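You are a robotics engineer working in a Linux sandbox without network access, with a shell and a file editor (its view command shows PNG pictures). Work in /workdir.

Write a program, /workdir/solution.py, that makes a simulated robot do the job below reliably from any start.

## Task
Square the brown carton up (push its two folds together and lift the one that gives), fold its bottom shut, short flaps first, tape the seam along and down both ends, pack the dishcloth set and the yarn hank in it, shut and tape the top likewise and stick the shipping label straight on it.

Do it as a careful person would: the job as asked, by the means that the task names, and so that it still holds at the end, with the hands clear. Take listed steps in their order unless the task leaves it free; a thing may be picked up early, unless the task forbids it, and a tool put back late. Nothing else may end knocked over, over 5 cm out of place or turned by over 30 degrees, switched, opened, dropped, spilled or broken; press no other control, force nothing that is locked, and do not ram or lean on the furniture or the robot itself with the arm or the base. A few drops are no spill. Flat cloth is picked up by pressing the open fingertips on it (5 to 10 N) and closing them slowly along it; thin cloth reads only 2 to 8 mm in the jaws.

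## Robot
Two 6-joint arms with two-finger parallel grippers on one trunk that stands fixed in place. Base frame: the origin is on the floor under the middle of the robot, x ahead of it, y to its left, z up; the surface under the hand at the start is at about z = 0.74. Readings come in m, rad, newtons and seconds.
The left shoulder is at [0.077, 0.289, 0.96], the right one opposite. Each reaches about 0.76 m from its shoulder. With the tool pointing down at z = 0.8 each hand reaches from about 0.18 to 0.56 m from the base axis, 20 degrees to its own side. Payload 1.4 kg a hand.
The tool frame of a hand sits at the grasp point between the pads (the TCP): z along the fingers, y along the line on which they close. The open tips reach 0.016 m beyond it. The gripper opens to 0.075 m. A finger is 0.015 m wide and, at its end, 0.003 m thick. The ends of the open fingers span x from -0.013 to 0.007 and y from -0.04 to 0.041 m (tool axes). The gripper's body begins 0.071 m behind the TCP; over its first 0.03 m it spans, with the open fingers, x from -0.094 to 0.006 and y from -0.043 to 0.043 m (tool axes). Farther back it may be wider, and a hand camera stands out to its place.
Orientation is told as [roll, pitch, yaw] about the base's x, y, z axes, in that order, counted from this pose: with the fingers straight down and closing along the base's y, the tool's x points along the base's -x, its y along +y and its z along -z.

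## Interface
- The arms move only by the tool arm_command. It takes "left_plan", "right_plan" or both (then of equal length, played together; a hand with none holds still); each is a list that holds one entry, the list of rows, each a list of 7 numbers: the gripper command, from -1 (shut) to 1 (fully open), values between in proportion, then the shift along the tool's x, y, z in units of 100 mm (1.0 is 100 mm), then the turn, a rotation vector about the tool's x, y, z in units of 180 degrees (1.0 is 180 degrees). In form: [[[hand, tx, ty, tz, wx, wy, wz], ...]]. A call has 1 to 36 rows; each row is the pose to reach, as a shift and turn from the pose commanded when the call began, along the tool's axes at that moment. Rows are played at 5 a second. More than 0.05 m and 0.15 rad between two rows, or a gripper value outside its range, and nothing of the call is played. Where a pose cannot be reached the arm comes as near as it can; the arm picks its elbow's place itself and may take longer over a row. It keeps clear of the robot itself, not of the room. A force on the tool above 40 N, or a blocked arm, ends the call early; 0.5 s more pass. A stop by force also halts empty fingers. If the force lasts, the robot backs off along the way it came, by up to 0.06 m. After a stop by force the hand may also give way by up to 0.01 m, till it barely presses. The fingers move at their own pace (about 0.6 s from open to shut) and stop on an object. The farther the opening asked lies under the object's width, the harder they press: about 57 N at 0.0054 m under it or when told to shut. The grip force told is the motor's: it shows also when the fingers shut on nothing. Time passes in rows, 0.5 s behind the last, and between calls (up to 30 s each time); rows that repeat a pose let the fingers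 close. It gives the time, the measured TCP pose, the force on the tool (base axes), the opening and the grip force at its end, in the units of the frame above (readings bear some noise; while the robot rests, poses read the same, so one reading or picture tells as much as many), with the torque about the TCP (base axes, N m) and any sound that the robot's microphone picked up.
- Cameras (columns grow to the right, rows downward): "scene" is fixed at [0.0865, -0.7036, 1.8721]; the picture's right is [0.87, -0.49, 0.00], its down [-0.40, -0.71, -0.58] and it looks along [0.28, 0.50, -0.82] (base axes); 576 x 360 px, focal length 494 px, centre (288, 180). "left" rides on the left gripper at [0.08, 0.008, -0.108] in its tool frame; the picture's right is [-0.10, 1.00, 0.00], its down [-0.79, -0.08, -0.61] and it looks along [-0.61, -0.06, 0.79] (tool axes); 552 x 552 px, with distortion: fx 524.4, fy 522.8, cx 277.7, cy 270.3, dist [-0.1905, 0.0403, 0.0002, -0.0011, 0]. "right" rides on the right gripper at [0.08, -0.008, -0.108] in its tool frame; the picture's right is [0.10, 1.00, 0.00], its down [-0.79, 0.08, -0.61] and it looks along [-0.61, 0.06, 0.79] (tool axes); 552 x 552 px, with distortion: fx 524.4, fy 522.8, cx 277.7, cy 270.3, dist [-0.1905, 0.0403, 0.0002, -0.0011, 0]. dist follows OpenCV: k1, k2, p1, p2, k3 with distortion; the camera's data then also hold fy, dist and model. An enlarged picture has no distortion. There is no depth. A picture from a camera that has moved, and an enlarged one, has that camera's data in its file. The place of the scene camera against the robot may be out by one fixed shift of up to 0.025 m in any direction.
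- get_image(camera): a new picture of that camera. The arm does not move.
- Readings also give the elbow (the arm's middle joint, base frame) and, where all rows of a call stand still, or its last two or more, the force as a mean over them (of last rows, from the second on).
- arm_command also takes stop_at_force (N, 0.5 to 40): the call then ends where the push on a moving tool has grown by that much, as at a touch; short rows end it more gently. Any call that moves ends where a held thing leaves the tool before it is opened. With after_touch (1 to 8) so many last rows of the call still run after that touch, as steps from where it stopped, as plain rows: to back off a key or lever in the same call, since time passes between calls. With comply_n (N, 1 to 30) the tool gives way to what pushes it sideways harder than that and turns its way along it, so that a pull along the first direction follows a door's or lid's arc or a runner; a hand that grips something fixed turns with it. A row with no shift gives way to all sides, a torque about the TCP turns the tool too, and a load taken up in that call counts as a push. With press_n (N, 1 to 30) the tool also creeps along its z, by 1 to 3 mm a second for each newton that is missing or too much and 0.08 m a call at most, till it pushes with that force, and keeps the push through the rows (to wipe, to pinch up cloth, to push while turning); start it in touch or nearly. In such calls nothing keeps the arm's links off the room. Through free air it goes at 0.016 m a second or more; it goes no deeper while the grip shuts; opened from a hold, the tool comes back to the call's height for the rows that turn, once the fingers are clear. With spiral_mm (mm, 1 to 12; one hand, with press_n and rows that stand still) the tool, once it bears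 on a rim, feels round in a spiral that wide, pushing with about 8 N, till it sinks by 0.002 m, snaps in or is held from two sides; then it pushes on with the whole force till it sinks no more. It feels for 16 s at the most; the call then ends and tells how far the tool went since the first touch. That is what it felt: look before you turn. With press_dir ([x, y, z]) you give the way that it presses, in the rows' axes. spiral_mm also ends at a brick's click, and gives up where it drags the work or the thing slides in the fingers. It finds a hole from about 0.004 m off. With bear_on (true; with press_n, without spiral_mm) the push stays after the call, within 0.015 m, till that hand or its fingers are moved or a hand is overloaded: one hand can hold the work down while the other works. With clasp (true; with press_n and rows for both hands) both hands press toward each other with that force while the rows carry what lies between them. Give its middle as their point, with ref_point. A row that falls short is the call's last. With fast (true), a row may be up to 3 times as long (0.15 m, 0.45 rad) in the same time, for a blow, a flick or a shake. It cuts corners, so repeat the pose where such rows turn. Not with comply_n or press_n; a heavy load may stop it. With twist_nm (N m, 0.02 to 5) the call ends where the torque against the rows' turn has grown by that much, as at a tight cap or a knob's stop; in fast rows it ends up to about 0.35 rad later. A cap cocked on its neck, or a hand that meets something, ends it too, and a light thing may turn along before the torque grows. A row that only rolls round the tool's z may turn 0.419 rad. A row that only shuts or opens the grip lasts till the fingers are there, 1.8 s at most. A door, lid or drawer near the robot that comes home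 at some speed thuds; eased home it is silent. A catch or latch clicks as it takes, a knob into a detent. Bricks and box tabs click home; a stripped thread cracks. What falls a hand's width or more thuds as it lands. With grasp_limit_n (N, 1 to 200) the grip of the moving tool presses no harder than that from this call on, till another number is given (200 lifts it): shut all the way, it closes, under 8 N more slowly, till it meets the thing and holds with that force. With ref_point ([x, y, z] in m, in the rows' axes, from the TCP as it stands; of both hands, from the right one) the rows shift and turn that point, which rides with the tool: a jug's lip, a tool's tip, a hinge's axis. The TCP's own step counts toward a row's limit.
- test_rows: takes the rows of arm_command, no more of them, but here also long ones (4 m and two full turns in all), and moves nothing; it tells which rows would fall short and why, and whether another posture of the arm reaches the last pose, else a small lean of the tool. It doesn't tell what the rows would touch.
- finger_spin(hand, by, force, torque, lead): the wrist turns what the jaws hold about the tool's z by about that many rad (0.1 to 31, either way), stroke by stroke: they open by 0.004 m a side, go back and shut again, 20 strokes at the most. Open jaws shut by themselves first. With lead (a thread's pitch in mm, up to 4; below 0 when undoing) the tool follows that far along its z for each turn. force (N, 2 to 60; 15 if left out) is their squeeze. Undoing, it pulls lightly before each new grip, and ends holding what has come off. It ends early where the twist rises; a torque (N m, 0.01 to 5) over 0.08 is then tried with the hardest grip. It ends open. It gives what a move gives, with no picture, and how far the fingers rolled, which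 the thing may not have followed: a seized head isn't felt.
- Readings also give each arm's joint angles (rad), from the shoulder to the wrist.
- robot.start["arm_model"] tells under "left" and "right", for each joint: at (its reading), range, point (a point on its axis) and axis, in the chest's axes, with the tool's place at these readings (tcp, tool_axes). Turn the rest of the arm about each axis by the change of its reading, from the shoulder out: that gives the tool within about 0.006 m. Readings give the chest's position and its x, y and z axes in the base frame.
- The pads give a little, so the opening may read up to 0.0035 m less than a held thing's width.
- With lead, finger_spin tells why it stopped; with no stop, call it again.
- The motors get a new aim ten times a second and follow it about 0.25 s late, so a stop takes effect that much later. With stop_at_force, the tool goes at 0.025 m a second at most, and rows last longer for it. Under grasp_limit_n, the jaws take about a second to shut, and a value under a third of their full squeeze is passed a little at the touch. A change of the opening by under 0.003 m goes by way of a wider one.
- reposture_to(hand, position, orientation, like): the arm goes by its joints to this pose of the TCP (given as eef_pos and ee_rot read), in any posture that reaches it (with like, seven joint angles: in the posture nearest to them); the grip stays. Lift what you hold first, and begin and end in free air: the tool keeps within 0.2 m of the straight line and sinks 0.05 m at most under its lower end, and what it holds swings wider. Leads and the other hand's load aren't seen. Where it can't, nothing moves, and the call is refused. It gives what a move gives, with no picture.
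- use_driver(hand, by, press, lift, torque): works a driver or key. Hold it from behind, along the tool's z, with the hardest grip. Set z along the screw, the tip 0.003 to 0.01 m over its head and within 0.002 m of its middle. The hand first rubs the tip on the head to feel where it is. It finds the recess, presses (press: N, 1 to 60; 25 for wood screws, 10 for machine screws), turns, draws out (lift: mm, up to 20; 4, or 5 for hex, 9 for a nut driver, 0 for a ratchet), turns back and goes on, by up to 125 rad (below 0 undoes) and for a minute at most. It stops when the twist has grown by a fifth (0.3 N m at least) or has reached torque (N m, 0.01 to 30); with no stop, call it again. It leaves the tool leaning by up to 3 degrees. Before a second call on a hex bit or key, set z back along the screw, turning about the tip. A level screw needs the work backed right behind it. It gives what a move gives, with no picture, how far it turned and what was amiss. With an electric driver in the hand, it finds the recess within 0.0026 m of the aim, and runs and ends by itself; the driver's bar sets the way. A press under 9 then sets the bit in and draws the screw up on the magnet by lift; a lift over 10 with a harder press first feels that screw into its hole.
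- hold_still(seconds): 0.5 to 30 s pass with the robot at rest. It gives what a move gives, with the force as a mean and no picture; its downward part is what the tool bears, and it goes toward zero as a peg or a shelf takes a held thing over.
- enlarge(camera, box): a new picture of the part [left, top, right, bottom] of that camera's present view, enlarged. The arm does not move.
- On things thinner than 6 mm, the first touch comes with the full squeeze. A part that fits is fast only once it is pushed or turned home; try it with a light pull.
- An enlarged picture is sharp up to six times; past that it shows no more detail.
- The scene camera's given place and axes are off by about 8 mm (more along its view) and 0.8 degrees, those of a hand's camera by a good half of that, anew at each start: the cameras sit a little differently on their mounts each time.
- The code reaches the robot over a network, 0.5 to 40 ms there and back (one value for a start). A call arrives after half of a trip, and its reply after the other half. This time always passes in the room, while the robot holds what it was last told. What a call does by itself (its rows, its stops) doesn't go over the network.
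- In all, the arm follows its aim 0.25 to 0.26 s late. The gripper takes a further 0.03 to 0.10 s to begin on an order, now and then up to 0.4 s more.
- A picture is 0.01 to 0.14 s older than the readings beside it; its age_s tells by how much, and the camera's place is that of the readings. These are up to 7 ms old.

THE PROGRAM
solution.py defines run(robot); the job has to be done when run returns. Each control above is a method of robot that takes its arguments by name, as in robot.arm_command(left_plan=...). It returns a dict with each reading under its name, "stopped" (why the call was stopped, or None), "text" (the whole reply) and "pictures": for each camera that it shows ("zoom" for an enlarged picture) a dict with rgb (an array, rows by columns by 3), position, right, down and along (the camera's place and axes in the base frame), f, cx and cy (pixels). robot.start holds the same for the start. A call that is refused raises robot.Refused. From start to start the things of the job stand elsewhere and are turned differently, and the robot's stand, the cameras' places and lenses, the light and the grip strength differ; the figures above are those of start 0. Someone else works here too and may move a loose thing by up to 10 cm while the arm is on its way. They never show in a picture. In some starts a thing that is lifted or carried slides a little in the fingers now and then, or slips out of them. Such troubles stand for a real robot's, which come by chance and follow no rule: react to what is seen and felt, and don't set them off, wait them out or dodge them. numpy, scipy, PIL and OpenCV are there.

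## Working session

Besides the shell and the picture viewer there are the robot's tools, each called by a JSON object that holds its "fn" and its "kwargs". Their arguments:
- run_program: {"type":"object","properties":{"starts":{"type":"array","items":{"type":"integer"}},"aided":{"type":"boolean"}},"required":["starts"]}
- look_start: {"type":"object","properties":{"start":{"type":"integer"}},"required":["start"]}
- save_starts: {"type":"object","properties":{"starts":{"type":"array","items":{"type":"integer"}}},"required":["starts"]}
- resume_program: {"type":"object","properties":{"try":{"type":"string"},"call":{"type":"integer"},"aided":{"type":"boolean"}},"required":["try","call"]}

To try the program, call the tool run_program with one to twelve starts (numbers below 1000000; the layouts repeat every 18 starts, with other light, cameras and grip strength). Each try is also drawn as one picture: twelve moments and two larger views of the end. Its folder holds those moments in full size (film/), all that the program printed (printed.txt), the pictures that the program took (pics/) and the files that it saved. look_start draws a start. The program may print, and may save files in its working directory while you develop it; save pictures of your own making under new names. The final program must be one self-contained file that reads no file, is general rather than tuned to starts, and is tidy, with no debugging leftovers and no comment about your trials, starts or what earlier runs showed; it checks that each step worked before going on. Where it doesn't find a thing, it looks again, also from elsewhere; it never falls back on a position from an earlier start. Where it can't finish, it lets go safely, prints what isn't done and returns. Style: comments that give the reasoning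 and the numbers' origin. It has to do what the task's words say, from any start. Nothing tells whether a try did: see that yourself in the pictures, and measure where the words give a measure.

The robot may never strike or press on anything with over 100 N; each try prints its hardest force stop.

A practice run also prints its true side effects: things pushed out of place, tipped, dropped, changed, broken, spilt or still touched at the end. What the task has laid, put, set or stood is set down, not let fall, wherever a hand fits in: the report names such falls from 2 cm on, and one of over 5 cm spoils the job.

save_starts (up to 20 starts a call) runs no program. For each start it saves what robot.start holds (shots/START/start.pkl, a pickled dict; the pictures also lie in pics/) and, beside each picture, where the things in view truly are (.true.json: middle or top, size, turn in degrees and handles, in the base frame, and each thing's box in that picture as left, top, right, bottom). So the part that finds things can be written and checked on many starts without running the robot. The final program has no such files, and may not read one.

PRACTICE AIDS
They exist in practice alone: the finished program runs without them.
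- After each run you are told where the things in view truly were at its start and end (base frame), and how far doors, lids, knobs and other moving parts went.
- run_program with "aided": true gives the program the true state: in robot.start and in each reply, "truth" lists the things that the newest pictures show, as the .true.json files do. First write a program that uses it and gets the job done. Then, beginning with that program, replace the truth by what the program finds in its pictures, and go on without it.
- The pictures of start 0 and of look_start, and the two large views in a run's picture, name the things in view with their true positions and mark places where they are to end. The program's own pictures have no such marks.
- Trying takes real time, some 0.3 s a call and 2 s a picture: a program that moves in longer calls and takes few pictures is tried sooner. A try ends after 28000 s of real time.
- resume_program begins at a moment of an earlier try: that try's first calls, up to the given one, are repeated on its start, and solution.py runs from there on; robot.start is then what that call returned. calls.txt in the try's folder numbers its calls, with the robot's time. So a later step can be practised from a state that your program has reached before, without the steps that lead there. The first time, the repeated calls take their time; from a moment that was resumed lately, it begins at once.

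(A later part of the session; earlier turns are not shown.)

{"fn": "run_program", "kwargs": {"starts": [38,39,40,45,47,48,50,53,55,60]}}

```text
start 38: the program ran to its end; ended at 1152 s after 496 calls; force stops 0; side effects: none; picture: runs/073_start38/film.png
truly, at the start (base frame, m): brown carton middle [0.295, 0.138, 0.742], turned -72.0 degrees; dishcloth set middle [0.302, 0.361, 0.765], turned -144.0 degrees; brown carton inside top [0.253, 0.124, 0.818], turned -72.0 degrees; yarn hank middle [0.493, 0.282, 0.766], turned -100.0 degrees; shipping label middle [0.472, -0.368, 0.815], turned -78.0 degrees; brown carton back bottom flap middle [0.257, -0.032, 0.751], turned to 0.0 degrees (shut 90.0, open 0.0); brown carton back wall middle [0.341, -0.005, 0.751], turned to 178.0 degrees (shut 90.0, open 0.0); brown carton front bottom flap middle [0.211, 0.11, 0.742], turned to 0.0 degrees (shut 90.0, open 0.0); brown carton back top flap middle [0.426, 0.022, 0.751], turned to 0.0 degrees (shut 90.0, open 0.0); brown carton left bottom flap middle [0.204, 0.145, 0.748], turned to 0.0 degrees (shut 90.0, open 0.0); brown carton left wall middle [0.284, 0.171, 0.748], turned to 2.0 degrees (shut 90.0, open 0.0); brown carton front top flap middle [0.38, 0.165, 0.742], turned to 0.0 degrees (shut 90.0, open 0.0); brown carton left top flap middle [0.365, 0.197, 0.748], turned to 0.0 degrees (shut 90.0, open 0.0); carton leaflet middle [0.7, -0.049, 0.873], turned -88.0 degrees
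truly, at the end (base frame, m): brown carton middle [0.497, -0.054, 0.792], turned -96.0 degrees; shipping label middle [0.396, -0.045, 0.845], turned -6.0 degrees; brown carton left top flap middle [0.428, 0.027, 0.839], turned to 89.9 degrees (shut 90.0, open 0.0); brown carton back top flap middle [0.382, -0.042, 0.843], turned to 90.2 degrees (shut 90.0, open 0.0); brown carton left wall middle [0.432, 0.065, 0.792], turned to 89.8 degrees (shut 90.0, open 0.0); brown carton front top flap middle [0.459, -0.05, 0.843], turned to 90.1 degrees (shut 90.0, open 0.0); brown carton back wall middle [0.344, -0.038, 0.792], turned to 90.2 degrees (shut 90.0, open 0.0); brown carton right top flap middle [0.412, -0.119, 0.839], turned to 89.9 degrees (shut 90.0, open 0.0); brown carton right wall middle [0.408, -0.157, 0.792], turned to 89.8 degrees (shut 90.0, open 0.0)
truly, parts that move: brown carton back bottom flap turns from 90 (shut) to 0 (open) degrees: 0 at the start, 0 to 90.2 on the way, 90 at the end; brown carton back wall turns from 90 (shut) to 0 (open) degrees: 178 at the start, 45 to 178 on the way, 90.2 at the end; brown carton front bottom flap turns from 90 (shut) to 0 (open) degrees: 0 at the start, -1.5 to 90.3 on the way, 90 at the end; brown carton back top flap turns from 90 (shut) to 0 (open) degrees: 0 at the start, -2.4 to 90.3 on the way, 90.2 at the end; brown carton left bottom flap turns from 90 (shut) to 0 (open) degrees: 0 at the start, 0 to 115.6 on the way, 89.7 at the end; brown carton left wall turns from 90 (shut) to 0 (open) degrees: 2 at the start, 2 to 135 on the way, 89.8 at the end; brown carton front top flap turns from 90 (shut) to 0 (open) degrees: 0 at the start, -5.3 to 90.3 on the way, 90.1 at the end; brown carton left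 top flap turns from 90 (shut) to 0 (open) degrees: 0 at the start, -1.5 to 117.5 on the way, 89.9 at the end

start 39: the program ran to its end; ended at 827 s after 355 calls; force stops 0; side effects: none; picture: runs/073_start39/film.png
truly, at the start (base frame, m): brown carton middle [0.244, -0.016, 0.742], turned -86.0 degrees; dishcloth set middle [0.229, 0.252, 0.765], turned -49.0 degrees; brown carton inside top [0.2, -0.019, 0.818], turned -86.0 degrees; yarn hank middle [0.458, 0.224, 0.766], turned -104.0 degrees; shipping label middle [0.435, -0.453, 0.815], turned -80.0 degrees; brown carton left wall middle [0.242, 0.019, 0.748], turned to 2.0 degrees (shut 90.0, open 0.0); brown carton left top flap middle [0.327, 0.024, 0.748], turned to 0.0 degrees (shut 90.0, open 0.0); brown carton right top flap middle [0.341, -0.195, 0.744], turned to -0.0 degrees (shut 90.0, open 0.0); brown carton left bottom flap middle [0.157, 0.014, 0.748], turned to 0.0 degrees (shut 90.0, open 0.0); brown carton right wall middle [0.256, -0.201, 0.744], turned to 2.0 degrees (shut 90.0, open 0.0); brown carton front top flap middle [0.333, -0.011, 0.742], turned to 0.0 degrees (shut 90.0, open 0.0); red tape gun middle [0.275, -0.448, 0.769], turned -79.0 degrees; brown carton back top flap middle [0.342, -0.16, 0.751], turned to 0.0 degrees (shut 90.0, open 0.0); brown carton back wall middle [0.254, -0.166, 0.751], turned to 178.0 degrees (shut 90.0, open 0.0); brown carton right bottom flap middle [0.171, -0.206, 0.744], turned to -0.0 degrees (shut 90.0, open 0.0); label feeder middle [0.46, -0.448, 0.777], turned -80.0 degrees
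truly, at the end (base frame, m): brown carton middle [0.351, -0.017, 0.866], turned -92.0 degrees; dishcloth set middle [0.254, 0.311, 0.765], turned 61.0 degrees; brown carton inside top [0.427, -0.02, 0.911], turned -92.0 degrees; shipping label middle [0.435, -0.453, 0.815], turned -80.0 degrees; brown carton left wall middle [0.431, 0.092, 0.866], turned to 89.9 degrees (shut 90.0, open 0.0); brown carton right wall middle [0.424, -0.132, 0.866], turned to 89.9 degrees (shut 90.0, open 0.0); brown carton right bottom flap middle [0.425, -0.093, 0.913], turned to 89.9 degrees (shut 90.0, open 0.0); brown carton left bottom flap middle [0.43, 0.054, 0.913], turned to 89.9 degrees (shut 90.0, open 0.0); brown carton left top flap middle [0.431, 0.091, 0.782], turned to 1.0 degrees (shut 90.0, open 0.0); brown carton right top flap middle [0.424, -0.131, 0.782], turned to 0.1 degrees (shut 90.0, open 0.0); brown carton front bottom flap middle [0.389, -0.019, 0.917], turned to 90.2 degrees (shut 90.0, open 0.0); brown carton back bottom flap middle [0.466, -0.021, 0.917], turned to 90.2 degrees (shut 90.0, open 0.0); brown carton back wall middle [0.504, -0.022, 0.866], turned to 90.1 degrees (shut 90.0, open 0.0); brown carton front top flap middle [0.351, -0.017, 0.778], turned to 0.6 degrees (shut 90.0, open 0.0); brown carton back top flap middle [0.504, -0.022, 0.778], turned to 0.1 degrees (shut 90.0, open 0.0); carton leaflet middle [0.698, -0.094, 0.873], turned -89.0 degrees
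truly, parts that move: brown carton left wall turns from 90 (shut) to 0 (open) degrees: 2 at the start, 2 to 135 on the way, 89.9 at the end; brown carton left top flap turns from 90 (shut) to 0 (open) degrees: 0 at the start, 0 to 4.2 on the way, 1 at the end; brown carton right top flap turns from 90 (shut) to 0 (open) degrees: -0 at the start, -0 to 0.1 on the way, 0.1 at the end; brown carton left bottom flap turns from 90 (shut) to 0 (open) degrees: 0 at the start, 0 to 114.1 on the way, 89.9 at the end; brown carton right wall turns from 90 (shut) to 0 (open) degrees: 2 at the start, 2 to 135 on the way, 89.9 at the end; brown carton front top flap turns from 90 (shut) to 0 (open) degrees: 0 at the start, -0.3 to 4.3 on the way, 0.6 at the end; brown carton back top flap turns from 90 (shut) to 0 (open) degrees: 0 at the start, -2.6 to 1.6 on the way, 0.1 at the end; brown carton back wall turns from 90 (shut) to 0 (open) degrees: 178 at the start, 45 to 178 on the way, 90.1 at the end
Setback: the carton has been moved
Setback: the carton has been moved
Setback: the carton has been moved
Setback: the carton has been moved
Setback: the carton has been moved
Setback: the carton has been moved

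start 40: the program ran to its end; ended at 1034 s after 492 calls; force stops 0; side effects: none; picture: runs/073_start40/film.png
truly, at the start (base frame, m): brown carton middle [0.463, 0.165, 0.742], turned -90.0 degrees; dishcloth set middle [0.412, 0.483, 0.765], turned -130.0 degrees; brown carton inside top [0.418, 0.165, 0.818], turned -90.0 degrees; yarn hank middle [0.565, 0.487, 0.766], turned -111.0 degrees; shipping label middle [0.588, -0.26, 0.815], turned -90.0 degrees; brown carton back bottom flap middle [0.374, 0.015, 0.751], turned to 0.0 degrees (shut 90.0, open 0.0); brown carton left bottom flap middle [0.378, 0.2, 0.748], turned to 0.0 degrees (shut 90.0, open 0.0); brown carton front bottom flap middle [0.374, 0.165, 0.742], turned to 0.0 degrees (shut 90.0, open 0.0); brown carton left wall middle [0.463, 0.2, 0.748], turned to 2.0 degrees (shut 90.0, open 0.0); brown carton back wall middle [0.463, 0.015, 0.751], turned to 178.0 degrees (shut 90.0, open 0.0); brown carton left top flap middle [0.548, 0.2, 0.748], turned to 0.0 degrees (shut 90.0, open 0.0); brown carton front top flap middle [0.552, 0.165, 0.742], turned to 0.0 degrees (shut 90.0, open 0.0); brown carton back top flap middle [0.552, 0.015, 0.751], turned to 0.0 degrees (shut 90.0, open 0.0); red tape gun middle [0.397, -0.284, 0.769], turned -80.0 degrees
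truly, at the end (base frame, m): brown carton middle [0.51, 0.014, 0.792], turned -90.0 degrees; dishcloth set middle [0.393, 0.007, 0.772], turned 91.0 degrees; shipping label middle [0.412, 0.002, 0.845], turned -1.0 degrees; brown carton right top flap middle [0.432, -0.059, 0.839], turned to 89.9 degrees (shut 90.0, open 0.0); brown carton right wall middle [0.432, -0.097, 0.792], turned to 89.8 degrees (shut 90.0, open 0.0); brown carton back top flap middle [0.394, 0.014, 0.843], turned to 90.2 degrees (shut 90.0, open 0.0); brown carton front top flap middle [0.472, 0.014, 0.843], turned to 90.1 degrees (shut 90.0, open 0.0); brown carton back wall middle [0.356, 0.015, 0.792], turned to 90.2 degrees (shut 90.0, open 0.0); brown carton left top flap middle [0.433, 0.088, 0.839], turned to 89.9 degrees (shut 90.0, open 0.0); red tape gun middle [0.394, -0.283, 0.769], turned -80.0 degrees; brown carton left wall middle [0.433, 0.126, 0.792], turned to 89.8 degrees (shut 90.0, open 0.0); label feeder middle [0.614, -0.26, 0.777], turned -90.0 degrees
truly, parts that move: brown carton back bottom flap turns from 90 (shut) to 0 (open) degrees: 0 at the start, 0 to 90.3 on the way, 90 at the end; brown carton left bottom flap turns from 90 (shut) to 0 (open) degrees: 0 at the start, 0 to 115.4 on the way, 89.7 at the end; brown carton front bottom flap turns from 90 (shut) to 0 (open) degrees: 0 at the start, 0 to 90.3 on the way, 90 at the end; brown carton left wall turns from 90 (shut) to 0 (open) degrees: 2 at the start, 2 to 135 on the way, 89.8 at the end; brown carton back wall turns from 90 (shut) to 0 (open) degrees: 178 at the start, 45 to 178 on the way, 90.2 at the end; brown carton left top flap turns from 90 (shut) to 0 (open) degrees: 0 at the start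, -1.5 to 116.2 on the way, 89.9 at the end; brown carton front top flap turns from 90 (shut) to 0 (open) degrees: 0 at the start, -2.6 to 90.3 on the way, 90.1 at the end; brown carton back top flap turns from 90 (shut) to 0 (open) degrees: 0 at the start, -0.9 to 90.3 on the way, 90.2 at the end

start 45: the program ran to its end; ended at 1262 s after 571 calls; force stops 0; side effects: none; picture: runs/073_start45/film.png
truly, at the start (base frame, m): brown carton middle [0.397, 0.096, 0.742], turned 17.0 degrees; dishcloth set middle [0.369, 0.485, 0.765], turned 158.0 degrees; brown carton inside top [0.411, 0.054, 0.818], turned 17.0 degrees; yarn hank middle [0.605, 0.467, 0.766], turned -172.0 degrees; shipping label middle [0.601, -0.263, 0.815], turned -115.0 degrees; brown carton left bottom flap middle [0.389, 0.005, 0.748], turned to 0.0 degrees (shut 90.0, open 0.0); brown carton left wall middle [0.364, 0.086, 0.748], turned to 2.0 degrees (shut 90.0, open 0.0); brown carton front bottom flap middle [0.424, 0.012, 0.742], turned to 0.0 degrees (shut 90.0, open 0.0); brown carton left top flap middle [0.339, 0.167, 0.748], turned to 0.0 degrees (shut 90.0, open 0.0); brown carton front top flap middle [0.371, 0.181, 0.742], turned to 0.0 degrees (shut 90.0, open 0.0); brown carton back bottom flap middle [0.567, 0.056, 0.751], turned to 0.0 degrees (shut 90.0, open 0.0); brown carton back wall middle [0.541, 0.141, 0.751], turned to 178.0 degrees (shut 90.0, open 0.0); brown carton back top flap middle [0.515, 0.226, 0.751], turned to 0.0 degrees (shut 90.0, open 0.0); red tape gun middle [0.427, -0.321, 0.769], turned -90.0 degrees; brown carton right top flap middle [0.549, 0.232, 0.744], turned to -0.0 degrees (shut 90.0, open 0.0)
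truly, at the end (base frame, m): brown carton middle [0.492, -0.002, 0.792], turned -118.0 degrees; dishcloth set middle [0.384, 0.049, 0.772], turned 59.0 degrees; shipping label middle [0.402, 0.049, 0.845], turned -27.0 degrees; brown carton back top flap middle [0.39, 0.052, 0.843], turned to 90.1 degrees (shut 90.0, open 0.0); brown carton left top flap middle [0.459, 0.099, 0.839], turned to 89.8 degrees (shut 90.0, open 0.0); brown carton front top flap middle [0.458, 0.016, 0.843], turned to 90.1 degrees (shut 90.0, open 0.0); brown carton back wall middle [0.356, 0.07, 0.792], turned to 90.1 degrees (shut 90.0, open 0.0); brown carton right top flap middle [0.39, -0.031, 0.839], turned to 89.8 degrees (shut 90.0, open 0.0); brown carton left wall middle [0.476, 0.133, 0.792], turned to 89.9 degrees (shut 90.0, open 0.0); brown carton right wall middle [0.372, -0.065, 0.792], turned to 89.9 degrees (shut 90.0, open 0.0)
truly, parts that move: brown carton left bottom flap turns from 90 (shut) to 0 (open) degrees: 0 at the start, 0 to 115.5 on the way, 89.7 at the end; brown carton left wall turns from 90 (shut) to 0 (open) degrees: 2 at the start, 2 to 135 on the way, 89.9 at the end; brown carton front bottom flap turns from 90 (shut) to 0 (open) degrees: 0 at the start, 0 to 90.3 on the way, 90 at the end; brown carton left top flap turns from 90 (shut) to 0 (open) degrees: 0 at the start, 0 to 116.2 on the way, 89.8 at the end; brown carton front top flap turns from 90 (shut) to 0 (open) degrees: 0 at the start, -3.2 to 90.3 on the way, 90.1 at the end; brown carton back bottom flap turns from 90 (shut) to 0 (open) degrees: 0 at the start, 0 to 90.3 on the way, 90 at the end; brown carton back wall turns from 90 (shut) to 0 (open) degrees: 178 at the start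, 45 to 178 on the way, 90.1 at the end; brown carton back top flap turns from 90 (shut) to 0 (open) degrees: 0 at the start, -1.6 to 90.3 on the way, 90.1 at the end
Setback: stopped in row 3 (right hand): the arm was blocked; the commanded pose is now the measured one
Setback: stopped in row 29 (right hand): the held thing left the tool; the commanded pose is now the measured one

start 47: the program ran to its end; ended at 1172 s after 525 calls; force stops 0; side effects: none; picture: runs/073_start47/film.png
truly, at the start (base frame, m): brown carton middle [0.389, 0.113, 0.742], turned -83.0 degrees; dishcloth set middle [0.468, 0.358, 0.765], turned 38.0 degrees; brown carton inside top [0.344, 0.108, 0.818], turned -83.0 degrees; yarn hank middle [0.617, 0.159, 0.766], turned -98.0 degrees; shipping label middle [0.558, -0.256, 0.815], turned -98.0 degrees; brown carton back bottom flap middle [0.319, -0.046, 0.751], turned to 0.0 degrees (shut 90.0, open 0.0); brown carton right bottom flap middle [0.327, -0.081, 0.744], turned to -0.0 degrees (shut 90.0, open 0.0); brown carton left wall middle [0.384, 0.148, 0.748], turned to 2.0 degrees (shut 90.0, open 0.0); brown carton left bottom flap middle [0.3, 0.138, 0.748], turned to 0.0 degrees (shut 90.0, open 0.0); brown carton front bottom flap middle [0.301, 0.102, 0.742], turned to 0.0 degrees (shut 90.0, open 0.0); brown carton back wall middle [0.407, -0.036, 0.751], turned to 178.0 degrees (shut 90.0, open 0.0); brown carton left top flap middle [0.469, 0.158, 0.748], turned to 0.0 degrees (shut 90.0, open 0.0); brown carton right wall middle [0.411, -0.071, 0.744], turned to 2.0 degrees (shut 90.0, open 0.0); brown carton front top flap middle [0.477, 0.124, 0.742], turned to 0.0 degrees (shut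 90.0, open 0.0); brown carton back top flap middle [0.495, -0.025, 0.751], turned to 0.0 degrees (shut 90.0, open 0.0); label feeder middle [0.584, -0.259, 0.777], turned -98.0 degrees
truly, at the end (base frame, m): brown carton middle [0.499, -0.014, 0.792], turned -92.0 degrees; shipping label middle [0.401, -0.018, 0.845], turned -2.0 degrees; brown carton left top flap middle [0.425, 0.063, 0.839], turned to 89.9 degrees (shut 90.0, open 0.0); brown carton back top flap middle [0.384, -0.01, 0.843], turned to 90.2 degrees (shut 90.0, open 0.0); brown carton left wall middle [0.426, 0.101, 0.792], turned to 89.8 degrees (shut 90.0, open 0.0); brown carton front top flap middle [0.461, -0.012, 0.843], turned to 90.1 degrees (shut 90.0, open 0.0); brown carton back wall middle [0.345, -0.009, 0.792], turned to 90.2 degrees (shut 90.0, open 0.0); brown carton right top flap middle [0.42, -0.085, 0.839], turned to 89.9 degrees (shut 90.0, open 0.0); brown carton right wall middle [0.418, -0.123, 0.792], turned to 89.8 degrees (shut 90.0, open 0.0)
truly, parts that move: brown carton back bottom flap turns from 90 (shut) to 0 (open) degrees: 0 at the start, 0 to 90.3 on the way, 90 at the end; brown carton right bottom flap turns from 90 (shut) to 0 (open) degrees: -0 at the start, -0 to 113.1 on the way, 89.7 at the end; brown carton left wall turns from 90 (shut) to 0 (open) degrees: 2 at the start, 2 to 135 on the way, 89.8 at the end; brown carton left bottom flap turns from 90 (shut) to 0 (open) degrees: 0 at the start, 0 to 117.4 on the way, 89.7 at the end; brown carton front bottom flap turns from 90 (shut) to 0 (open) degrees: 0 at the start, 0 to 90.3 on the way, 90 at the end; brown carton back wall turns from 90 (shut) to 0 (open) degrees: 178 at the start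, 45 to 178 on the way, 90.2 at the end; brown carton left top flap turns from 90 (shut) to 0 (open) degrees: 0 at the start, 0 to 117.5 on the way, 89.9 at the end; brown carton right wall turns from 90 (shut) to 0 (open) degrees: 2 at the start, 2 to 135 on the way, 89.8 at the end
Setback: stopped in row 3 (right hand): the arm was blocked (hand on something outside); the commanded pose is now the measured one

start 48: the program ran to its end; ended at 1727 s after 761 calls; force stops 0; side effects: none; picture: runs/073_start48/film.png
truly, at the start (base frame, m): brown carton middle [0.493, 0.097, 0.742], turned -81.0 degrees; dishcloth set middle [0.361, 0.397, 0.765], turned 120.0 degrees; brown carton inside top [0.449, 0.089, 0.818], turned -81.0 degrees; yarn hank middle [0.565, 0.36, 0.766], turned 33.0 degrees; shipping label middle [0.544, -0.306, 0.815], turned -71.0 degrees; brown carton back bottom flap middle [0.43, -0.066, 0.751], turned to 0.0 degrees (shut 90.0, open 0.0); brown carton right bottom flap middle [0.44, -0.1, 0.744], turned to -0.0 degrees (shut 90.0, open 0.0); brown carton left bottom flap middle [0.403, 0.117, 0.748], turned to 0.0 degrees (shut 90.0, open 0.0); brown carton front bottom flap middle [0.405, 0.082, 0.742], turned to 0.0 degrees (shut 90.0, open 0.0); brown carton left wall middle [0.487, 0.131, 0.748], turned to 2.0 degrees (shut 90.0, open 0.0); brown carton back wall middle [0.518, -0.051, 0.751], turned to 178.0 degrees (shut 90.0, open 0.0); red tape gun middle [0.367, -0.307, 0.769], turned -87.0 degrees; brown carton left top flap middle [0.571, 0.145, 0.748], turned to 0.0 degrees (shut 90.0, open 0.0); brown carton front top flap middle [0.581, 0.111, 0.742], turned to 0.0 degrees (shut 90.0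, open 0.0); brown carton back top flap middle [0.605, -0.036, 0.751], turned to 0.0 degrees (shut 90.0, open 0.0)
truly, at the end (base frame, m): brown carton middle [0.497, -0.005, 0.792], turned -92.0 degrees; dishcloth set middle [0.381, -0.006, 0.772], turned 88.0 degrees; shipping label middle [0.398, -0.008, 0.845], turned -2.0 degrees; brown carton right top flap middle [0.418, -0.077, 0.839], turned to 89.9 degrees (shut 90.0, open 0.0); brown carton right wall middle [0.417, -0.115, 0.792], turned to 89.8 degrees (shut 90.0, open 0.0); brown carton back top flap middle [0.382, -0.003, 0.843], turned to 90.2 degrees (shut 90.0, open 0.0); brown carton front top flap middle [0.459, -0.004, 0.843], turned to 90.1 degrees (shut 90.0, open 0.0); brown carton back wall middle [0.344, -0.002, 0.792], turned to 90.2 degrees (shut 90.0, open 0.0); brown carton left top flap middle [0.422, 0.07, 0.839], turned to 89.9 degrees (shut 90.0, open 0.0); red tape gun middle [0.364, -0.31, 0.769], turned -87.0 degrees; brown carton left wall middle [0.423, 0.108, 0.792], turned to 89.8 degrees (shut 90.0, open 0.0); label feeder middle [0.569, -0.298, 0.777], turned -71.0 degrees; carton leaflet middle [0.783, -0.059, 0.873], turned -96.0 degrees
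truly, parts that move: brown carton back bottom flap turns from 90 (shut) to 0 (open) degrees: 0 at the start, 0 to 90.3 on the way, 90 at the end; brown carton right bottom flap turns from 90 (shut) to 0 (open) degrees: -0 at the start, -0 to 112.2 on the way, 89.7 at the end; brown carton left bottom flap turns from 90 (shut) to 0 (open) degrees: 0 at the start, 0 to 116.4 on the way, 89.7 at the end; brown carton front bottom flap turns from 90 (shut) to 0 (open) degrees: 0 at the start, 0 to 90.3 on the way, 90 at the end; brown carton left wall turns from 90 (shut) to 0 (open) degrees: 2 at the start, 2 to 135 on the way, 89.8 at the end; brown carton back wall turns from 90 (shut) to 0 (open) degrees: 178 at the start, 45 to 178 on the way, 90.2 at the end; brown carton left top flap turns from 90 (shut) to 0 (open) degrees: 0 at the start, 0 to 116.7 on the way, 89.9 at the end; brown carton front top flap turns from 90 (shut) to 0 (open) degrees: 0 at the start, -3.4 to 90.3 on the way, 90.1 at the end
Setback: the tape had a gap, and another strip has been laid
Setback: stopped in row 11 (right hand): the held thing left the tool; the commanded pose is now the measured one
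Setback: the roller did not meet the carton where it should
Setback: the tape had a gap, and another strip has been laid

start 50: the program ran to its end; ended at 1245 s after 556 calls; force stops 0; side effects: none; picture: runs/073_start50/film.png
truly, at the start (base frame, m): brown carton middle [0.31, 0.038, 0.742], turned -66.0 degrees; dishcloth set middle [0.256, 0.36, 0.765], turned -56.0 degrees; brown carton inside top [0.269, 0.02, 0.818], turned -66.0 degrees; yarn hank middle [0.504, 0.258, 0.766], turned 77.0 degrees; shipping label middle [0.449, -0.315, 0.815], turned -110.0 degrees; brown carton back bottom flap middle [0.29, -0.135, 0.751], turned to 0.0 degrees (shut 90.0, open 0.0); brown carton front bottom flap middle [0.229, 0.002, 0.742], turned to 0.0 degrees (shut 90.0, open 0.0); brown carton back wall middle [0.371, -0.099, 0.751], turned to 178.0 degrees (shut 90.0, open 0.0); brown carton right bottom flap middle [0.307, -0.166, 0.744], turned to -0.0 degrees (shut 90.0, open 0.0); brown carton left bottom flap middle [0.218, 0.035, 0.748], turned to 0.0 degrees (shut 90.0, open 0.0); brown carton left top flap middle [0.373, 0.104, 0.748], turned to 0.0 degrees (shut 90.0, open 0.0); brown carton right wall middle [0.385, -0.132, 0.744], turned to 2.0 degrees (shut 90.0, open 0.0); brown carton left wall middle [0.296, 0.07, 0.748], turned to 2.0 degrees (shut 90.0, open 0.0); brown carton front top flap middle [0.391, 0.074, 0.742], turned to 0.0 degrees (shut 90.0, open 0.0); brown carton back top flap middle [0.452, -0.063, 0.751], turned to 0.0 degrees (shut 90.0, open 0.0); brown carton right top flap middle [0.463, -0.097, 0.744], turned to -0.0 degrees (shut 90.0, open 0.0)
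truly, at the end (base frame, m): brown carton middle [0.488, -0.058, 0.792], turned -119.0 degrees; dishcloth set middle [0.387, -0.004, 0.772], turned -120.0 degrees; shipping label middle [0.397, -0.016, 0.845], turned -28.0 degrees; brown carton left top flap middle [0.456, 0.043, 0.839], turned to 89.8 degrees (shut 90.0, open 0.0); brown carton back top flap middle [0.386, -0.003, 0.843], turned to 90.1 degrees (shut 90.0, open 0.0); brown carton back wall middle [0.353, 0.015, 0.792], turned to 90.2 degrees (shut 90.0, open 0.0); brown carton left wall middle [0.474, 0.077, 0.792], turned to 89.8 degrees (shut 90.0, open 0.0); brown carton front top flap middle [0.454, -0.04, 0.843], turned to 90.0 degrees (shut 90.0, open 0.0); brown carton right top flap middle [0.385, -0.086, 0.839], turned to 89.8 degrees (shut 90.0, open 0.0); red tape gun middle [0.285, -0.357, 0.769], turned -75.0 degrees; brown carton right wall middle [0.366, -0.119, 0.792], turned to 89.8 degrees (shut 90.0, open 0.0); label feeder middle [0.473, -0.324, 0.777], turned -110.0 degrees
truly, parts that move: brown carton back bottom flap turns from 90 (shut) to 0 (open) degrees: 0 at the start, 0 to 90.1 on the way, 90 at the end; brown carton front bottom flap turns from 90 (shut) to 0 (open) degrees: 0 at the start, -2.1 to 90.3 on the way, 90 at the end; brown carton back wall turns from 90 (shut) to 0 (open) degrees: 178 at the start, 45 to 178 on the way, 90.2 at the end; brown carton right bottom flap turns from 90 (shut) to 0 (open) degrees: -0 at the start, -0 to 109.8 on the way, 89.7 at the end; brown carton left bottom flap turns from 90 (shut) to 0 (open) degrees: 0 at the start, 0 to 115.5 on the way, 89.7 at the end; brown carton left top flap turns from 90 (shut) to 0 (open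) degrees: 0 at the start, 0 to 118.3 on the way, 89.8 at the end; brown carton right wall turns from 90 (shut) to 0 (open) degrees: 2 at the start, 2 to 135 on the way, 89.8 at the end; brown carton left wall turns from 90 (shut) to 0 (open) degrees: 2 at the start, 2 to 135 on the way, 89.8 at the end
Setback: the roller did not meet the carton where it should

start 53: the program ran to its end; ended at 1207 s after 520 calls; force stops 0; side effects: none; picture: runs/073_start53/film.png
truly, at the start (base frame, m): brown carton middle [0.478, 0.118, 0.742], turned -83.0 degrees; dishcloth set middle [0.352, 0.443, 0.765], turned 96.0 degrees; brown carton inside top [0.433, 0.113, 0.818], turned -83.0 degrees; yarn hank middle [0.535, 0.359, 0.766], turned -34.0 degrees; shipping label middle [0.527, -0.208, 0.815], turned -121.0 degrees; brown carton back bottom flap middle [0.407, -0.041, 0.751], turned to 0.0 degrees (shut 90.0, open 0.0); brown carton right bottom flap middle [0.415, -0.076, 0.744], turned to -0.0 degrees (shut 90.0, open 0.0); brown carton front bottom flap middle [0.389, 0.108, 0.742], turned to 0.0 degrees (shut 90.0, open 0.0); brown carton left bottom flap middle [0.389, 0.143, 0.748], turned to 0.0 degrees (shut 90.0, open 0.0); brown carton back wall middle [0.495, -0.031, 0.751], turned to 178.0 degrees (shut 90.0, open 0.0); brown carton left wall middle [0.474, 0.153, 0.748], turned to 2.0 degrees (shut 90.0, open 0.0); red tape gun middle [0.354, -0.331, 0.769], turned -77.0 degrees; brown carton back top flap middle [0.583, -0.021, 0.751], turned to 0.0 degrees (shut 90.0, open 0.0); brown carton left top flap middle [0.558, 0.163, 0.748], turned to 0.0 degrees (shut 90.0, open 0.0); label feeder middle [0.55, -0.222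, 0.777], turned -121.0 degrees; brown carton front top flap middle [0.566, 0.128, 0.742], turned to 0.0 degrees (shut 90.0, open 0.0)
truly, at the end (base frame, m): brown carton middle [0.493, 0.091, 0.792], turned -114.0 degrees; dishcloth set middle [0.383, 0.135, 0.772], turned -114.0 degrees; shipping label middle [0.4, 0.127, 0.845], turned -24.0 degrees; brown carton left top flap middle [0.453, 0.19, 0.839], turned to 89.9 degrees (shut 90.0, open 0.0); brown carton back top flap middle [0.387, 0.138, 0.843], turned to 90.2 degrees (shut 90.0, open 0.0); brown carton front top flap middle [0.458, 0.107, 0.843], turned to 90.1 degrees (shut 90.0, open 0.0); brown carton left wall middle [0.468, 0.225, 0.792], turned to 89.8 degrees (shut 90.0, open 0.0); brown carton back wall middle [0.352, 0.154, 0.792], turned to 90.2 degrees (shut 90.0, open 0.0); brown carton right top flap middle [0.392, 0.055, 0.839], turned to 89.9 degrees (shut 90.0, open 0.0); brown carton right wall middle [0.377, 0.021, 0.792], turned to 89.8 degrees (shut 90.0, open 0.0)
truly, parts that move: brown carton back bottom flap turns from 90 (shut) to 0 (open) degrees: 0 at the start, 0 to 90.3 on the way, 90 at the end; brown carton right bottom flap turns from 90 (shut) to 0 (open) degrees: -0 at the start, -0 to 112 on the way, 89.7 at the end; brown carton front bottom flap turns from 90 (shut) to 0 (open) degrees: 0 at the start, 0 to 90.3 on the way, 90 at the end; brown carton left bottom flap turns from 90 (shut) to 0 (open) degrees: 0 at the start, 0 to 115.8 on the way, 89.7 at the end; brown carton back wall turns from 90 (shut) to 0 (open) degrees: 178 at the start, 45 to 178 on the way, 90.2 at the end; brown carton left wall turns from 90 (shut) to 0 (open) degrees: 2 at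 the start, 2 to 135 on the way, 89.8 at the end; brown carton back top flap turns from 90 (shut) to 0 (open) degrees: 0 at the start, -1.8 to 90.3 on the way, 90.2 at the end; brown carton left top flap turns from 90 (shut) to 0 (open) degrees: 0 at the start, 0 to 116.9 on the way, 89.9 at the end

start 55: the program ran to its end; ended at 752 s after 378 calls; force stops 0; side effects: none; picture: runs/073_start55/film.png
truly, at the start (base frame, m): brown carton middle [0.451, -0.059, 0.742], turned -63.0 degrees; dishcloth set middle [0.436, 0.224, 0.765], turned 95.0 degrees; brown carton inside top [0.411, -0.079, 0.818], turned -63.0 degrees; yarn hank middle [0.662, 0.212, 0.766], turned 168.0 degrees; shipping label middle [0.571, -0.477, 0.815], turned -57.0 degrees; brown carton left bottom flap middle [0.359, -0.067, 0.748], turned to 0.0 degrees (shut 90.0, open 0.0); brown carton front bottom flap middle [0.372, -0.1, 0.742], turned to 0.0 degrees (shut 90.0, open 0.0); brown carton back bottom flap middle [0.441, -0.233, 0.751], turned to 0.0 degrees (shut 90.0, open 0.0); brown carton left wall middle [0.434, -0.028, 0.748], turned to 2.0 degrees (shut 90.0, open 0.0); brown carton right bottom flap middle [0.46, -0.262, 0.744], turned to -0.0 degrees (shut 90.0, open 0.0); brown carton back wall middle [0.52, -0.192, 0.751], turned to 178.0 degrees (shut 90.0, open 0.0); brown carton left top flap middle [0.51, 0.011, 0.748], turned to 0.0 degrees (shut 90.0, open 0.0); brown carton front top flap middle [0.53, -0.018, 0.742], turned to 0.0 degrees (shut 90.0, open 0.0); brown carton back top flap middle [0.598, -0.151, 0.751], turned to 0.0 degrees (shut 90.0, open 0.0); red tape gun middle [0.391, -0.496, 0.769], turned -82.0 degrees
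truly, at the end (base frame, m): brown carton middle [0.483, 0.056, 0.792], turned -87.0 degrees; dishcloth set middle [0.376, 0.049, 0.772], turned 91.0 degrees; yarn hank middle [0.374, 0.525, 0.766], turned -150.0 degrees; shipping label middle [0.571, -0.477, 0.815], turned -57.0 degrees; brown carton left top flap middle [0.4, 0.164, 0.877], turned to -0.1 degrees (shut 90.0, open 0.0); brown carton left wall middle [0.4, 0.164, 0.792], turned to 89.9 degrees (shut 90.0, open 0.0); brown carton left bottom flap middle [0.402, 0.125, 0.746], turned to 89.8 degrees (shut 90.0, open 0.0)
truly, parts that move: brown carton left bottom flap turns from 90 (shut) to 0 (open) degrees: 0 at the start, 0 to 114.4 on the way, 89.8 at the end; brown carton front bottom flap turns from 90 (shut) to 0 (open) degrees: 0 at the start, -1.4 to 90.3 on the way, 90.1 at the end; brown carton back bottom flap turns from 90 (shut) to 0 (open) degrees: 0 at the start, 0 to 90.3 on the way, 90 at the end; brown carton left wall turns from 90 (shut) to 0 (open) degrees: 2 at the start, 2 to 135 on the way, 89.9 at the end; brown carton right bottom flap turns from 90 (shut) to 0 (open) degrees: -0 at the start, -0 to 111.2 on the way, 89.8 at the end; brown carton back wall turns from 90 (shut) to 0 (open) degrees: 178 at the start, 45 to 178 on the way, 90.1 at the end; brown carton left top flap turns from 90 (shut) to 0 (open) degrees: 0 at the start, -0.1 to 4.2 on the way, -0.1 at the end; brown carton front top flap turns from 90 (shut) to 0 (open) degrees: 0 at the start, -5 to 4.5 on the way, -1.2 at the end
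Setback: stopped in row 4 (left hand): the arm was blocked; the commanded pose is now the measured one
Setback: stopped in row 4 (left hand): the arm was blocked (hand on something outside); the commanded pose is now the measured one
Setback: stopped in row 5 (left hand): the arm was blocked; the commanded pose is now the measured one
Setback: stopped in row 8 (left hand): the arm was blocked (hand on something outside); the commanded pose is now the measured one
Setback: stopped in row 6 (left hand): the arm was blocked (hand on something outside); the commanded pose is now the measured one
Setback: stopped in row 5 (left hand): the arm was blocked (hand on something outside); the commanded pose is now the measured one

start 60: the program ran to its end; ended at 1127 s after 505 calls; force stops 0; side effects: none; picture: runs/073_start60/film.png
truly, at the start (base frame, m): brown carton middle [0.408, 0.019, 0.742], turned -84.0 degrees; dishcloth set middle [0.344, 0.26, 0.765], turned -115.0 degrees; brown carton inside top [0.364, 0.014, 0.818], turned -84.0 degrees; yarn hank middle [0.472, 0.362, 0.766], turned -97.0 degrees; shipping label middle [0.444, -0.37, 0.815], turned -82.0 degrees; brown carton front bottom flap middle [0.32, 0.01, 0.742], turned to 0.0 degrees (shut 90.0, open 0.0); brown carton back bottom flap middle [0.336, -0.139, 0.751], turned to 0.0 degrees (shut 90.0, open 0.0); brown carton left bottom flap middle [0.32, 0.045, 0.748], turned to 0.0 degrees (shut 90.0, open 0.0); brown carton left wall middle [0.405, 0.054, 0.748], turned to 2.0 degrees (shut 90.0, open 0.0); brown carton right bottom flap middle [0.344, -0.174, 0.744], turned to -0.0 degrees (shut 90.0, open 0.0); brown carton back wall middle [0.424, -0.13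, 0.751], turned to 178.0 degrees (shut 90.0, open 0.0); brown carton left top flap middle [0.489, 0.063, 0.748], turned to 0.0 degrees (shut 90.0, open 0.0); brown carton right wall middle [0.428, -0.165, 0.744], turned to 2.0 degrees (shut 90.0, open 0.0); brown carton front top flap middle [0.497, 0.028, 0.742], turned to 0.0 degrees (shut 90.0, open 0.0); brown carton back top flap middle [0.513, -0.121, 0.751], turned to 0.0 degrees (shut 90.0, open 0.0); brown carton right top flap middle [0.512, -0.156, 0.744], turned to -0.0 degrees (shut 90.0, open 0.0)
truly, at the end (base frame, m): brown carton middle [0.492, -0.02, 0.792], turned -94.0 degrees; shipping label middle [0.392, -0.016, 0.845], turned -4.0 degrees; brown carton left top flap middle [0.421, 0.059, 0.839], turned to 89.8 degrees (shut 90.0, open 0.0); brown carton back top flap middle [0.377, -0.011, 0.843], turned to 90.2 degrees (shut 90.0, open 0.0); brown carton left wall middle [0.423, 0.097, 0.792], turned to 89.9 degrees (shut 90.0, open 0.0); brown carton front top flap middle [0.454, -0.017, 0.843], turned to 90.1 degrees (shut 90.0, open 0.0); brown carton back wall middle [0.339, -0.009, 0.792], turned to 90.1 degrees (shut 90.0, open 0.0); brown carton right top flap middle [0.41, -0.088, 0.839], turned to 89.8 degrees (shut 90.0, open 0.0); brown carton right wall middle [0.407, -0.126, 0.792], turned to 89.9 degrees (shut 90.0, open 0.0)
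truly, parts that move: brown carton front bottom flap turns from 90 (shut) to 0 (open) degrees: 0 at the start, 0 to 90.3 on the way, 90 at the end; brown carton back bottom flap turns from 90 (shut) to 0 (open) degrees: 0 at the start, 0 to 90.3 on the way, 90 at the end; brown carton left bottom flap turns from 90 (shut) to 0 (open) degrees: 0 at the start, 0 to 117.6 on the way, 89.7 at the end; brown carton left wall turns from 90 (shut) to 0 (open) degrees: 2 at the start, 2 to 135 on the way, 89.9 at the end; brown carton right bottom flap turns from 90 (shut) to 0 (open) degrees: -0 at the start, -0 to 111.1 on the way, 89.7 at the end; brown carton back wall turns from 90 (shut) to 0 (open) degrees: 178 at the start, 45 to 178 on the way, 90.1 at the end; brown carton left top flap turns from 90 (shut) to 0 (open) degrees: 0 at the start, -0.2 to 118.8 on the way, 89.8 at the end; brown carton right wall turns from 90 (shut) to 0 (open) degrees: 2 at the start, 2 to 135 on the way, 89.9 at the end
```

```bash
cd /workdir && tail -n 60 runs/073_start39/out.txt | cut -c1-220; ls runs/073_start39 | head -80 | tr '\n' ' '
```

```text
[264] !! attempt:2207>tape:2342>lay:1996>roll:1979>_run:426>_run:415 heard rip, rip
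[264] roll (0.012, 54, 0, -7) [-0.004  0.076  0.012] [-1.107 -1.194  3.1  ] [0.059 0.026 0.002]
[265] !! attempt:2207>tape:2342>lay:1997>roll:1979>_run:415 heard rip
[265] roll (-0.02, 54, -2, 0) [-0.005  0.122 -0.018] [ 0.187  1.259 -2.3  ] [0.058 0.026 0.002]
[266] !! attempt:2207>tape:2342>lay:1999>roll:1979>_run:415 heard rip
[266] roll (-0.058, 47, -8, -1) [-0.003  0.124 -0.06 ] [ 1.03   8.854 -2.9  ] [0.059 0.026 0.002]
[267] !! attempt:2207>tape:2342>lay:2003>roll:1979>_run:415 heard snap
[267] roll (-0.058, 30, -6, 0) [-0.001  0.125 -0.053] [-1.66  7.11 -3.6 ] [0.058 0.024 0.002]
[268] roll (-0.055, 38, 0, 0) [-0.004  0.145 -0.056] [-1.842 -0.37  -4.7  ] [0.058 0.025 0.002]
[272] == STEP 6 putting the gun back t 566.0 cpu 46
[272]  choose put_gun_back:1907 r [0.0, 0.014] spare 0.18 gap 0.021 beam 0.1s
[274] inhand tape gun 0.0218
[277]  choose _best_way:1366 r [0.0, (0.038, 0.0, -0.0)] spare 0.18 gap 0.021 beam 0.1s
[279] find tape gun hand (0.247, -0.355, -77.5) None
[280] == STEP 7 checking the bottom's tape t 581.2 cpu 48
[282] carton (0.418, -0.029, 54.4) noted [] iou 0.957 T wall - b[-,-,-,-] t[-,-,-,-]
[282]  choose carry:1715 l [35.0, -6.0, -1.0] spare 0.50 gap 0.032 beam 0.8s
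[282]  choose carry:1715 r [25.0, 48.0, 1.0] spare 0.31 gap 0.031 robot 0.6s
[285] confirm 0.96 seen 0.35
[287] clamp 0.2394 [0.001 0.118 0.14 ] [ 0.003 -0.122  0.136]
[293] carton (0.42, -0.015, -1.7) noted [] iou 0.942 T wall - b[-,-,-,-] t[-,-,-,-]
[297] tape [0.354 0.394 0.739 0.745 0.7   0.474 0.521 0.975 0.88  0.849]
[298] == STEP 8 laying it on its side t 631.9 cpu 55
[300] carton (0.42, -0.015, -2.0) before [] iou 0.944 0.851 T wall - b[-,-,-,-] t[-,-,-,-]
[300]  choose carry:1715 l [50.0, 63.0, 1.0] spare 0.36 gap 0.030 yarn hank 0.7s
[300]  choose carry:1715 r [50.0, 57.0, 1.0] spare 0.31 gap 0.031 robot 0.7s
[305] confirm 0.82 seen 0.46
[305] carton (0.437, -0.017, -12.1) noted [] iou 0.918 0.901 0.918 0.902 0.918 T wall - b[-,-,-,-] t[-,-,-,-]
[305] SETBACK tumble:2303>carry:1721>confirm_carton:1213 the carton has been moved T wall - b[-,-,-,-] t[-,-,-,-]
[312] carton (0.42, -0.015, -2.0) before [] iou 0.942 0.852 T wall - b[-,-,-,-] t[-,-,-,-]
[312]  choose carry:1715 l [50.0, 63.0, 1.0] spare 0.36 gap 0.030 yarn hank 0.7s
[312]  choose carry:1715 r [50.0, 57.0, 1.0] spare 0.31 gap 0.031 robot 0.7s
[315] confirm 0.82 seen 0.46
[315] carton (0.437, -0.019, -12.0) noted [] iou 0.918 0.902 0.918 0.902 0.919 T wall - b[-,-,-,-] t[-,-,-,-]
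[315] SETBACK tumble:2303>carry:1721>confirm_carton:1213 the carton has been moved T wall - b[-,-,-,-] t[-,-,-,-]
[322] carton (0.42, -0.015, -2.0) before [] iou 0.942 0.851 T wall - b[-,-,-,-] t[-,-,-,-]
[322]  choose carry:1715 l [50.0, 63.0, 1.0] spare 0.36 gap 0.030 yarn hank 0.7s
[322]  choose carry:1715 r [50.0, 57.0, 1.0] spare 0.31 gap 0.031 robot 0.6s
[325] confirm 0.82 seen 0.46
[325] carton (0.436, -0.019, -11.7) noted [] iou 0.918 0.901 0.918 0.901 0.919 T wall - b[-,-,-,-] t[-,-,-,-]
[325] SETBACK tumble:2303>carry:1721>confirm_carton:1213 the carton has been moved T wall - b[-,-,-,-] t[-,-,-,-]
[332] carton (0.42, -0.015, -1.9) before [] iou 0.942 0.852 T wall - b[-,-,-,-] t[-,-,-,-]
[332]  choose carry:1715 l [50.0, 63.0, 1.0] spare 0.36 gap 0.030 yarn hank 0.6s
[332]  choose carry:1715 r [50.0, 57.0, 1.0] spare 0.31 gap 0.031 robot 0.6s
[335] confirm 0.82 seen 0.46
[335] carton (0.437, -0.016, -12.1) noted [] iou 0.918 0.901 0.918 0.901 0.918 T wall - b[-,-,-,-] t[-,-,-,-]
[335] SETBACK tumble:2303>carry:1721>confirm_carton:1213 the carton has been moved T wall - b[-,-,-,-] t[-,-,-,-]
[342] carton (0.42, -0.015, -1.9) before [] iou 0.942 0.850 T wall - b[-,-,-,-] t[-,-,-,-]
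[342]  choose carry:1715 l [50.0, 63.0, 1.0] spare 0.36 gap 0.030 yarn hank 0.6s
[342]  choose carry:1715 r [50.0, 57.0, 1.0] spare 0.31 gap 0.031 robot 0.6s
[345] confirm 0.82 seen 0.46
[345] carton (0.437, -0.019, -12.0) noted [] iou 0.918 0.901 0.917 0.901 0.918 T wall - b[-,-,-,-] t[-,-,-,-]
[345] SETBACK tumble:2303>carry:1721>confirm_carton:1213 the carton has been moved T wall - b[-,-,-,-] t[-,-,-,-]
[352] carton (0.42, -0.016, -2.0) before [] iou 0.942 0.852 T wall - b[-,-,-,-] t[-,-,-,-]
[352]  choose carry:1715 l [50.0, 63.0, 1.0] spare 0.36 gap 0.030 yarn hank 0.7s
[352]  choose carry:1715 r [50.0, 57.0, 1.0] spare 0.31 gap 0.031 robot 0.7s
[355] confirm 0.82 seen 0.46
[355] carton (0.437, -0.019, -12.1) noted [] iou 0.918 0.901 0.918 0.902 0.918 T wall - b[-,-,-,-] t[-,-,-,-]
[355] SETBACK tumble:2303>carry:1721>confirm_carton:1213 the carton has been moved T wall - b[-,-,-,-] t[-,-,-,-]
[355] == FAILED Setback('too many setbacks') T wall - b[-,-,-,-] t[-,-,-,-] 
cal.pkl calls.txt ck1 ck2 ck3 ck4 ck5 ck6 ck7 ck8 dbg_003_find_cart.jpg dbg_003_find_cart.pkl dbg_005_table.jpg dbg_005_table.pkl dbg_089_find_cart.jpg dbg_089_find_cart.pkl dbg_091_find_dish.jpg dbg_091_find_dish.pkl dbg_093_find_dish.jpg dbg_093_find_dish.pkl dbg_095_find_yarn.jpg dbg_095_find_yarn.pkl dbg_096_find_yarn.jpg dbg_096_find_yarn.pkl dbg_097_find_tape.jpg dbg_097_find_tape.pkl dbg_098_find_tape.jpg dbg_098_find_tape.pkl dbg_099_find_labe.jpg dbg_099_find_labe.pkl dbg_100_find_labe.jpg dbg_100_find_labe.pkl dbg_103_table.jpg dbg_103_table.pkl dbg_106_find_dish.jpg dbg_106_find_dish.pkl dbg_110_inhand.jpg dbg_110_inhand.pkl dbg_112_inhand.jpg dbg_112_inhand.pkl dbg_117_find_yarn.jpg dbg_117_find_yarn.pkl dbg_121_inhand.jpg dbg_121_inhand.pkl dbg_123_inhand.jpg dbg_123_inhand.pkl dbg_127_find_cart.jpg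 dbg_127_find_cart.pkl dbg_136_find_cart.jpg dbg_136_find_cart.pkl dbg_145_find_cart.jpg dbg_145_find_cart.pkl dbg_163_carton.jpg dbg_163_carton.pkl dbg_178_carton.jpg dbg_178_carton.pkl dbg_180_carton.jpg dbg_180_carton.pkl dbg_192_carton.jpg dbg_192_carton.pkl dbg_194_carton.jpg dbg_194_carton.pkl dbg_202_carton.jpg dbg_202_carton.pkl dbg_204_carton.jpg dbg_204_carton.pkl dbg_229_carton.jpg dbg_229_carton.pkl dbg_231_carton.jpg dbg_231_carton.pkl dbg_242_carton.jpg dbg_242_carton.pkl dbg_249_find_tape.jpg dbg_249_find_tape.pkl dbg_252_inhand.jpg dbg_252_inhand.pkl dbg_255_gun.jpg dbg_255_gun.pkl dbg_274_inhand.jpg dbg_274_inhand.pkl 
```

```bash
cd /workdir && grep -n "has been moved" -B32 -A14 src/*.py | cut -c1-150 | head -150
```

```text
src/5_bench.py-178-    def find_again(self, name):
src/5_bench.py-179-        """Look for a thing round its last place first, with one arm only."""
src/5_bench.py-180-        hand, point = THINGS[name].hand, self.arms.room[name][-1].points(2).mean(0)
src/5_bench.py-181-        frame = self.peer(hand, point).find(name, self.place[name][:3, 3], 0.14)
src/5_bench.py-182-        if frame is None:
src/5_bench.py-183-            self.locate(name, [hand])
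src/5_bench.py-184-        else:
src/5_bench.py-185-            self.note(name, frame)
src/5_bench.py-186-
src/5_bench.py-187-    @property
src/5_bench.py-188-    def carton(self):
src/5_bench.py-189-        return self.place[FLAT]
src/5_bench.py-190-
src/5_bench.py-191-    def note_carton(self, frame, shape):
src/5_bench.py-192-        points = np.vstack(shape)
src/5_bench.py-193-        self.place[FLAT], self.shape = frame, shape
src/5_bench.py-194-        self.arms.room[FLAT] = [Block(frame, points.min(0), points.max(0))]
src/5_bench.py-195-
src/5_bench.py-196-    def carton_view(self, hands=SIDE):
src/5_bench.py-197-        """The scene camera's picture of the carton, past arms drawn in."""
src/5_bench.py-198-        points = self.arms.room[FLAT][0].points(4)
src/5_bench.py-199-        self.stand_back(points, hands)
src/5_bench.py-200-        view = self.zoom(points.mean(0), 0.5)
src/5_bench.py-201-        # What shows inside of it may be table or packed things: that is left out.
src/5_bench.py-202-        solid = cv2.morphologyEx(np.uint8(view.colour("board") > 0.5), cv2.MORPH_CLOSE, disc(3))
src/5_bench.py-203-        view.open[binary_fill_holes(solid) > solid] = 0
src/5_bench.py-204-        return view
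src/5_bench.py-205-
src/5_bench.py-206-    def _fit_carton(self, view, shapes, angles=()):
src/5_bench.py-207-        """Lay the best of some shapes (functions of angles, by name) on the
src/5_bench.py-208-        carton's picture; returns the overlap, the frame, its name and angles."""
src/5_bench.py-209-        board, fits = view.colour("board"), []
src/5_bench.py:210:        # The later guesses are for a carton that has been moved.
src/5_bench.py-211-        for x, y in ((0, 0), (0.07, 0), (-0.07, 0), (0, 0.07), (0, -0.07)):
src/5_bench.py-212-            for name, shape_of in shapes.items():
src/5_bench.py-213-                frame, bent = view.fit(self.carton @ at(x, y), lambda *a: [shape_of(*a)],
src/5_bench.py-214-                                       [board], angles)
src/5_bench.py-215-                # Where the picture hardly tells them apart, the noted shape wins.
src/5_bench.py-216-                noted = np.array_equal(np.vstack(shape_of(*angles)), np.vstack(self.shape))
src/5_bench.py-217-                overlap = view.overlap(frame, shape_of(*bent), board) - 0.025 * (not noted)
src/5_bench.py-218-                fits.append((overlap, frame, name, bent))
src/5_bench.py-219-            best = max(fits, key=lambda fit: fit[0])
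src/5_bench.py-220-            if best[0] > 0.92:
src/5_bench.py-221-                break
src/5_bench.py-222-        dbg('carton', xy(best[1]), *best[2:], 'iou', *['%.3f' % f[0] for f in fits], true()); snap('carton', view, (best[1], shapes
src/5_bench.py-223-        return best
src/5_bench.py-224-
src/5_bench.py-225-    def see_carton(self, *angles, **shapes):
src/5_bench.py-226-        """Measure where the carton is, in the shape that was last noted or in
src/5_bench.py-227-        the best of some others; returns that shape's name and its angles."""
src/5_bench.py-228-        shapes = shapes or {"noted": self.shape.copy}
src/5_bench.py-229-        overlap, frame, name, bent = self._fit_carton(self.carton_view(), shapes, angles)
src/5_bench.py-230-        if overlap < 0.8:
src/5_bench.py-231-            raise Setback("the carton does not look as it should")
src/5_bench.py-232-        self.note_carton(frame, shapes[name](*bent))
src/5_bench.py-233-        return name, *bent
src/5_bench.py-234-
src/5_bench.py-235-    def confirm_carton(self):
src/5_bench.py-236-        """Look past the hands, which are about to touch the carton, whether it
src/5_bench.py:237:        has been moved while they were on their way."""
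src/5_bench.py-238-        view = self.carton_view(hands=())
src/5_bench.py-239-        overlap = view.overlap(self.carton, self.shape, view.colour("board"))
src/5_bench.py-240-        dbg('confirm %.2f' % overlap, 'seen %.2f' % view.judge(self.carton, self.shape, view.open)[0])  # dev
src/5_bench.py-241-        if overlap < 0.88 and view.judge(self.carton, self.shape, view.open)[0] > 0.45:
src/5_bench.py-242-            better, frame, *_ = self._fit_carton(view, {"noted": self.shape.copy})
src/5_bench.py-243-            if better > max(overlap + 0.06, 0.85) and apart(frame, self.carton) > 0.012:
src/5_bench.py:244:                raise Setback("the carton has been moved")
src/5_bench.py-245-
src/5_bench.py-246-    def survey(self):
src/5_bench.py-247-        """Find everything roughly, calibrate, and find everything exactly."""
src/5_bench.py-248-        self.arms.room["not yet seen"] = [Block(at(), (-1, -2, 0), (2, 2, TABLE + LABEL_HIGH))]
src/5_bench.py-249-        self.locate(FLAT)
src/5_bench.py-250-        self._map_table()
src/5_bench.py-251-        self._calibrate()
src/5_bench.py-252-        for name in THINGS:
src/5_bench.py-253-            self.locate(name)
src/5_bench.py-254-        # The scene camera may not see the left end, where the items are set aside.
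src/5_bench.py-255-        self._map_table(self.peer(LEFT, np.array([0.42, 0.45, TABLE])))
src/5_bench.py-256-        del self.arms.room["not yet seen"]
src/5_bench.py-257-
src/5_bench.py-258-    # ---- calibration
```

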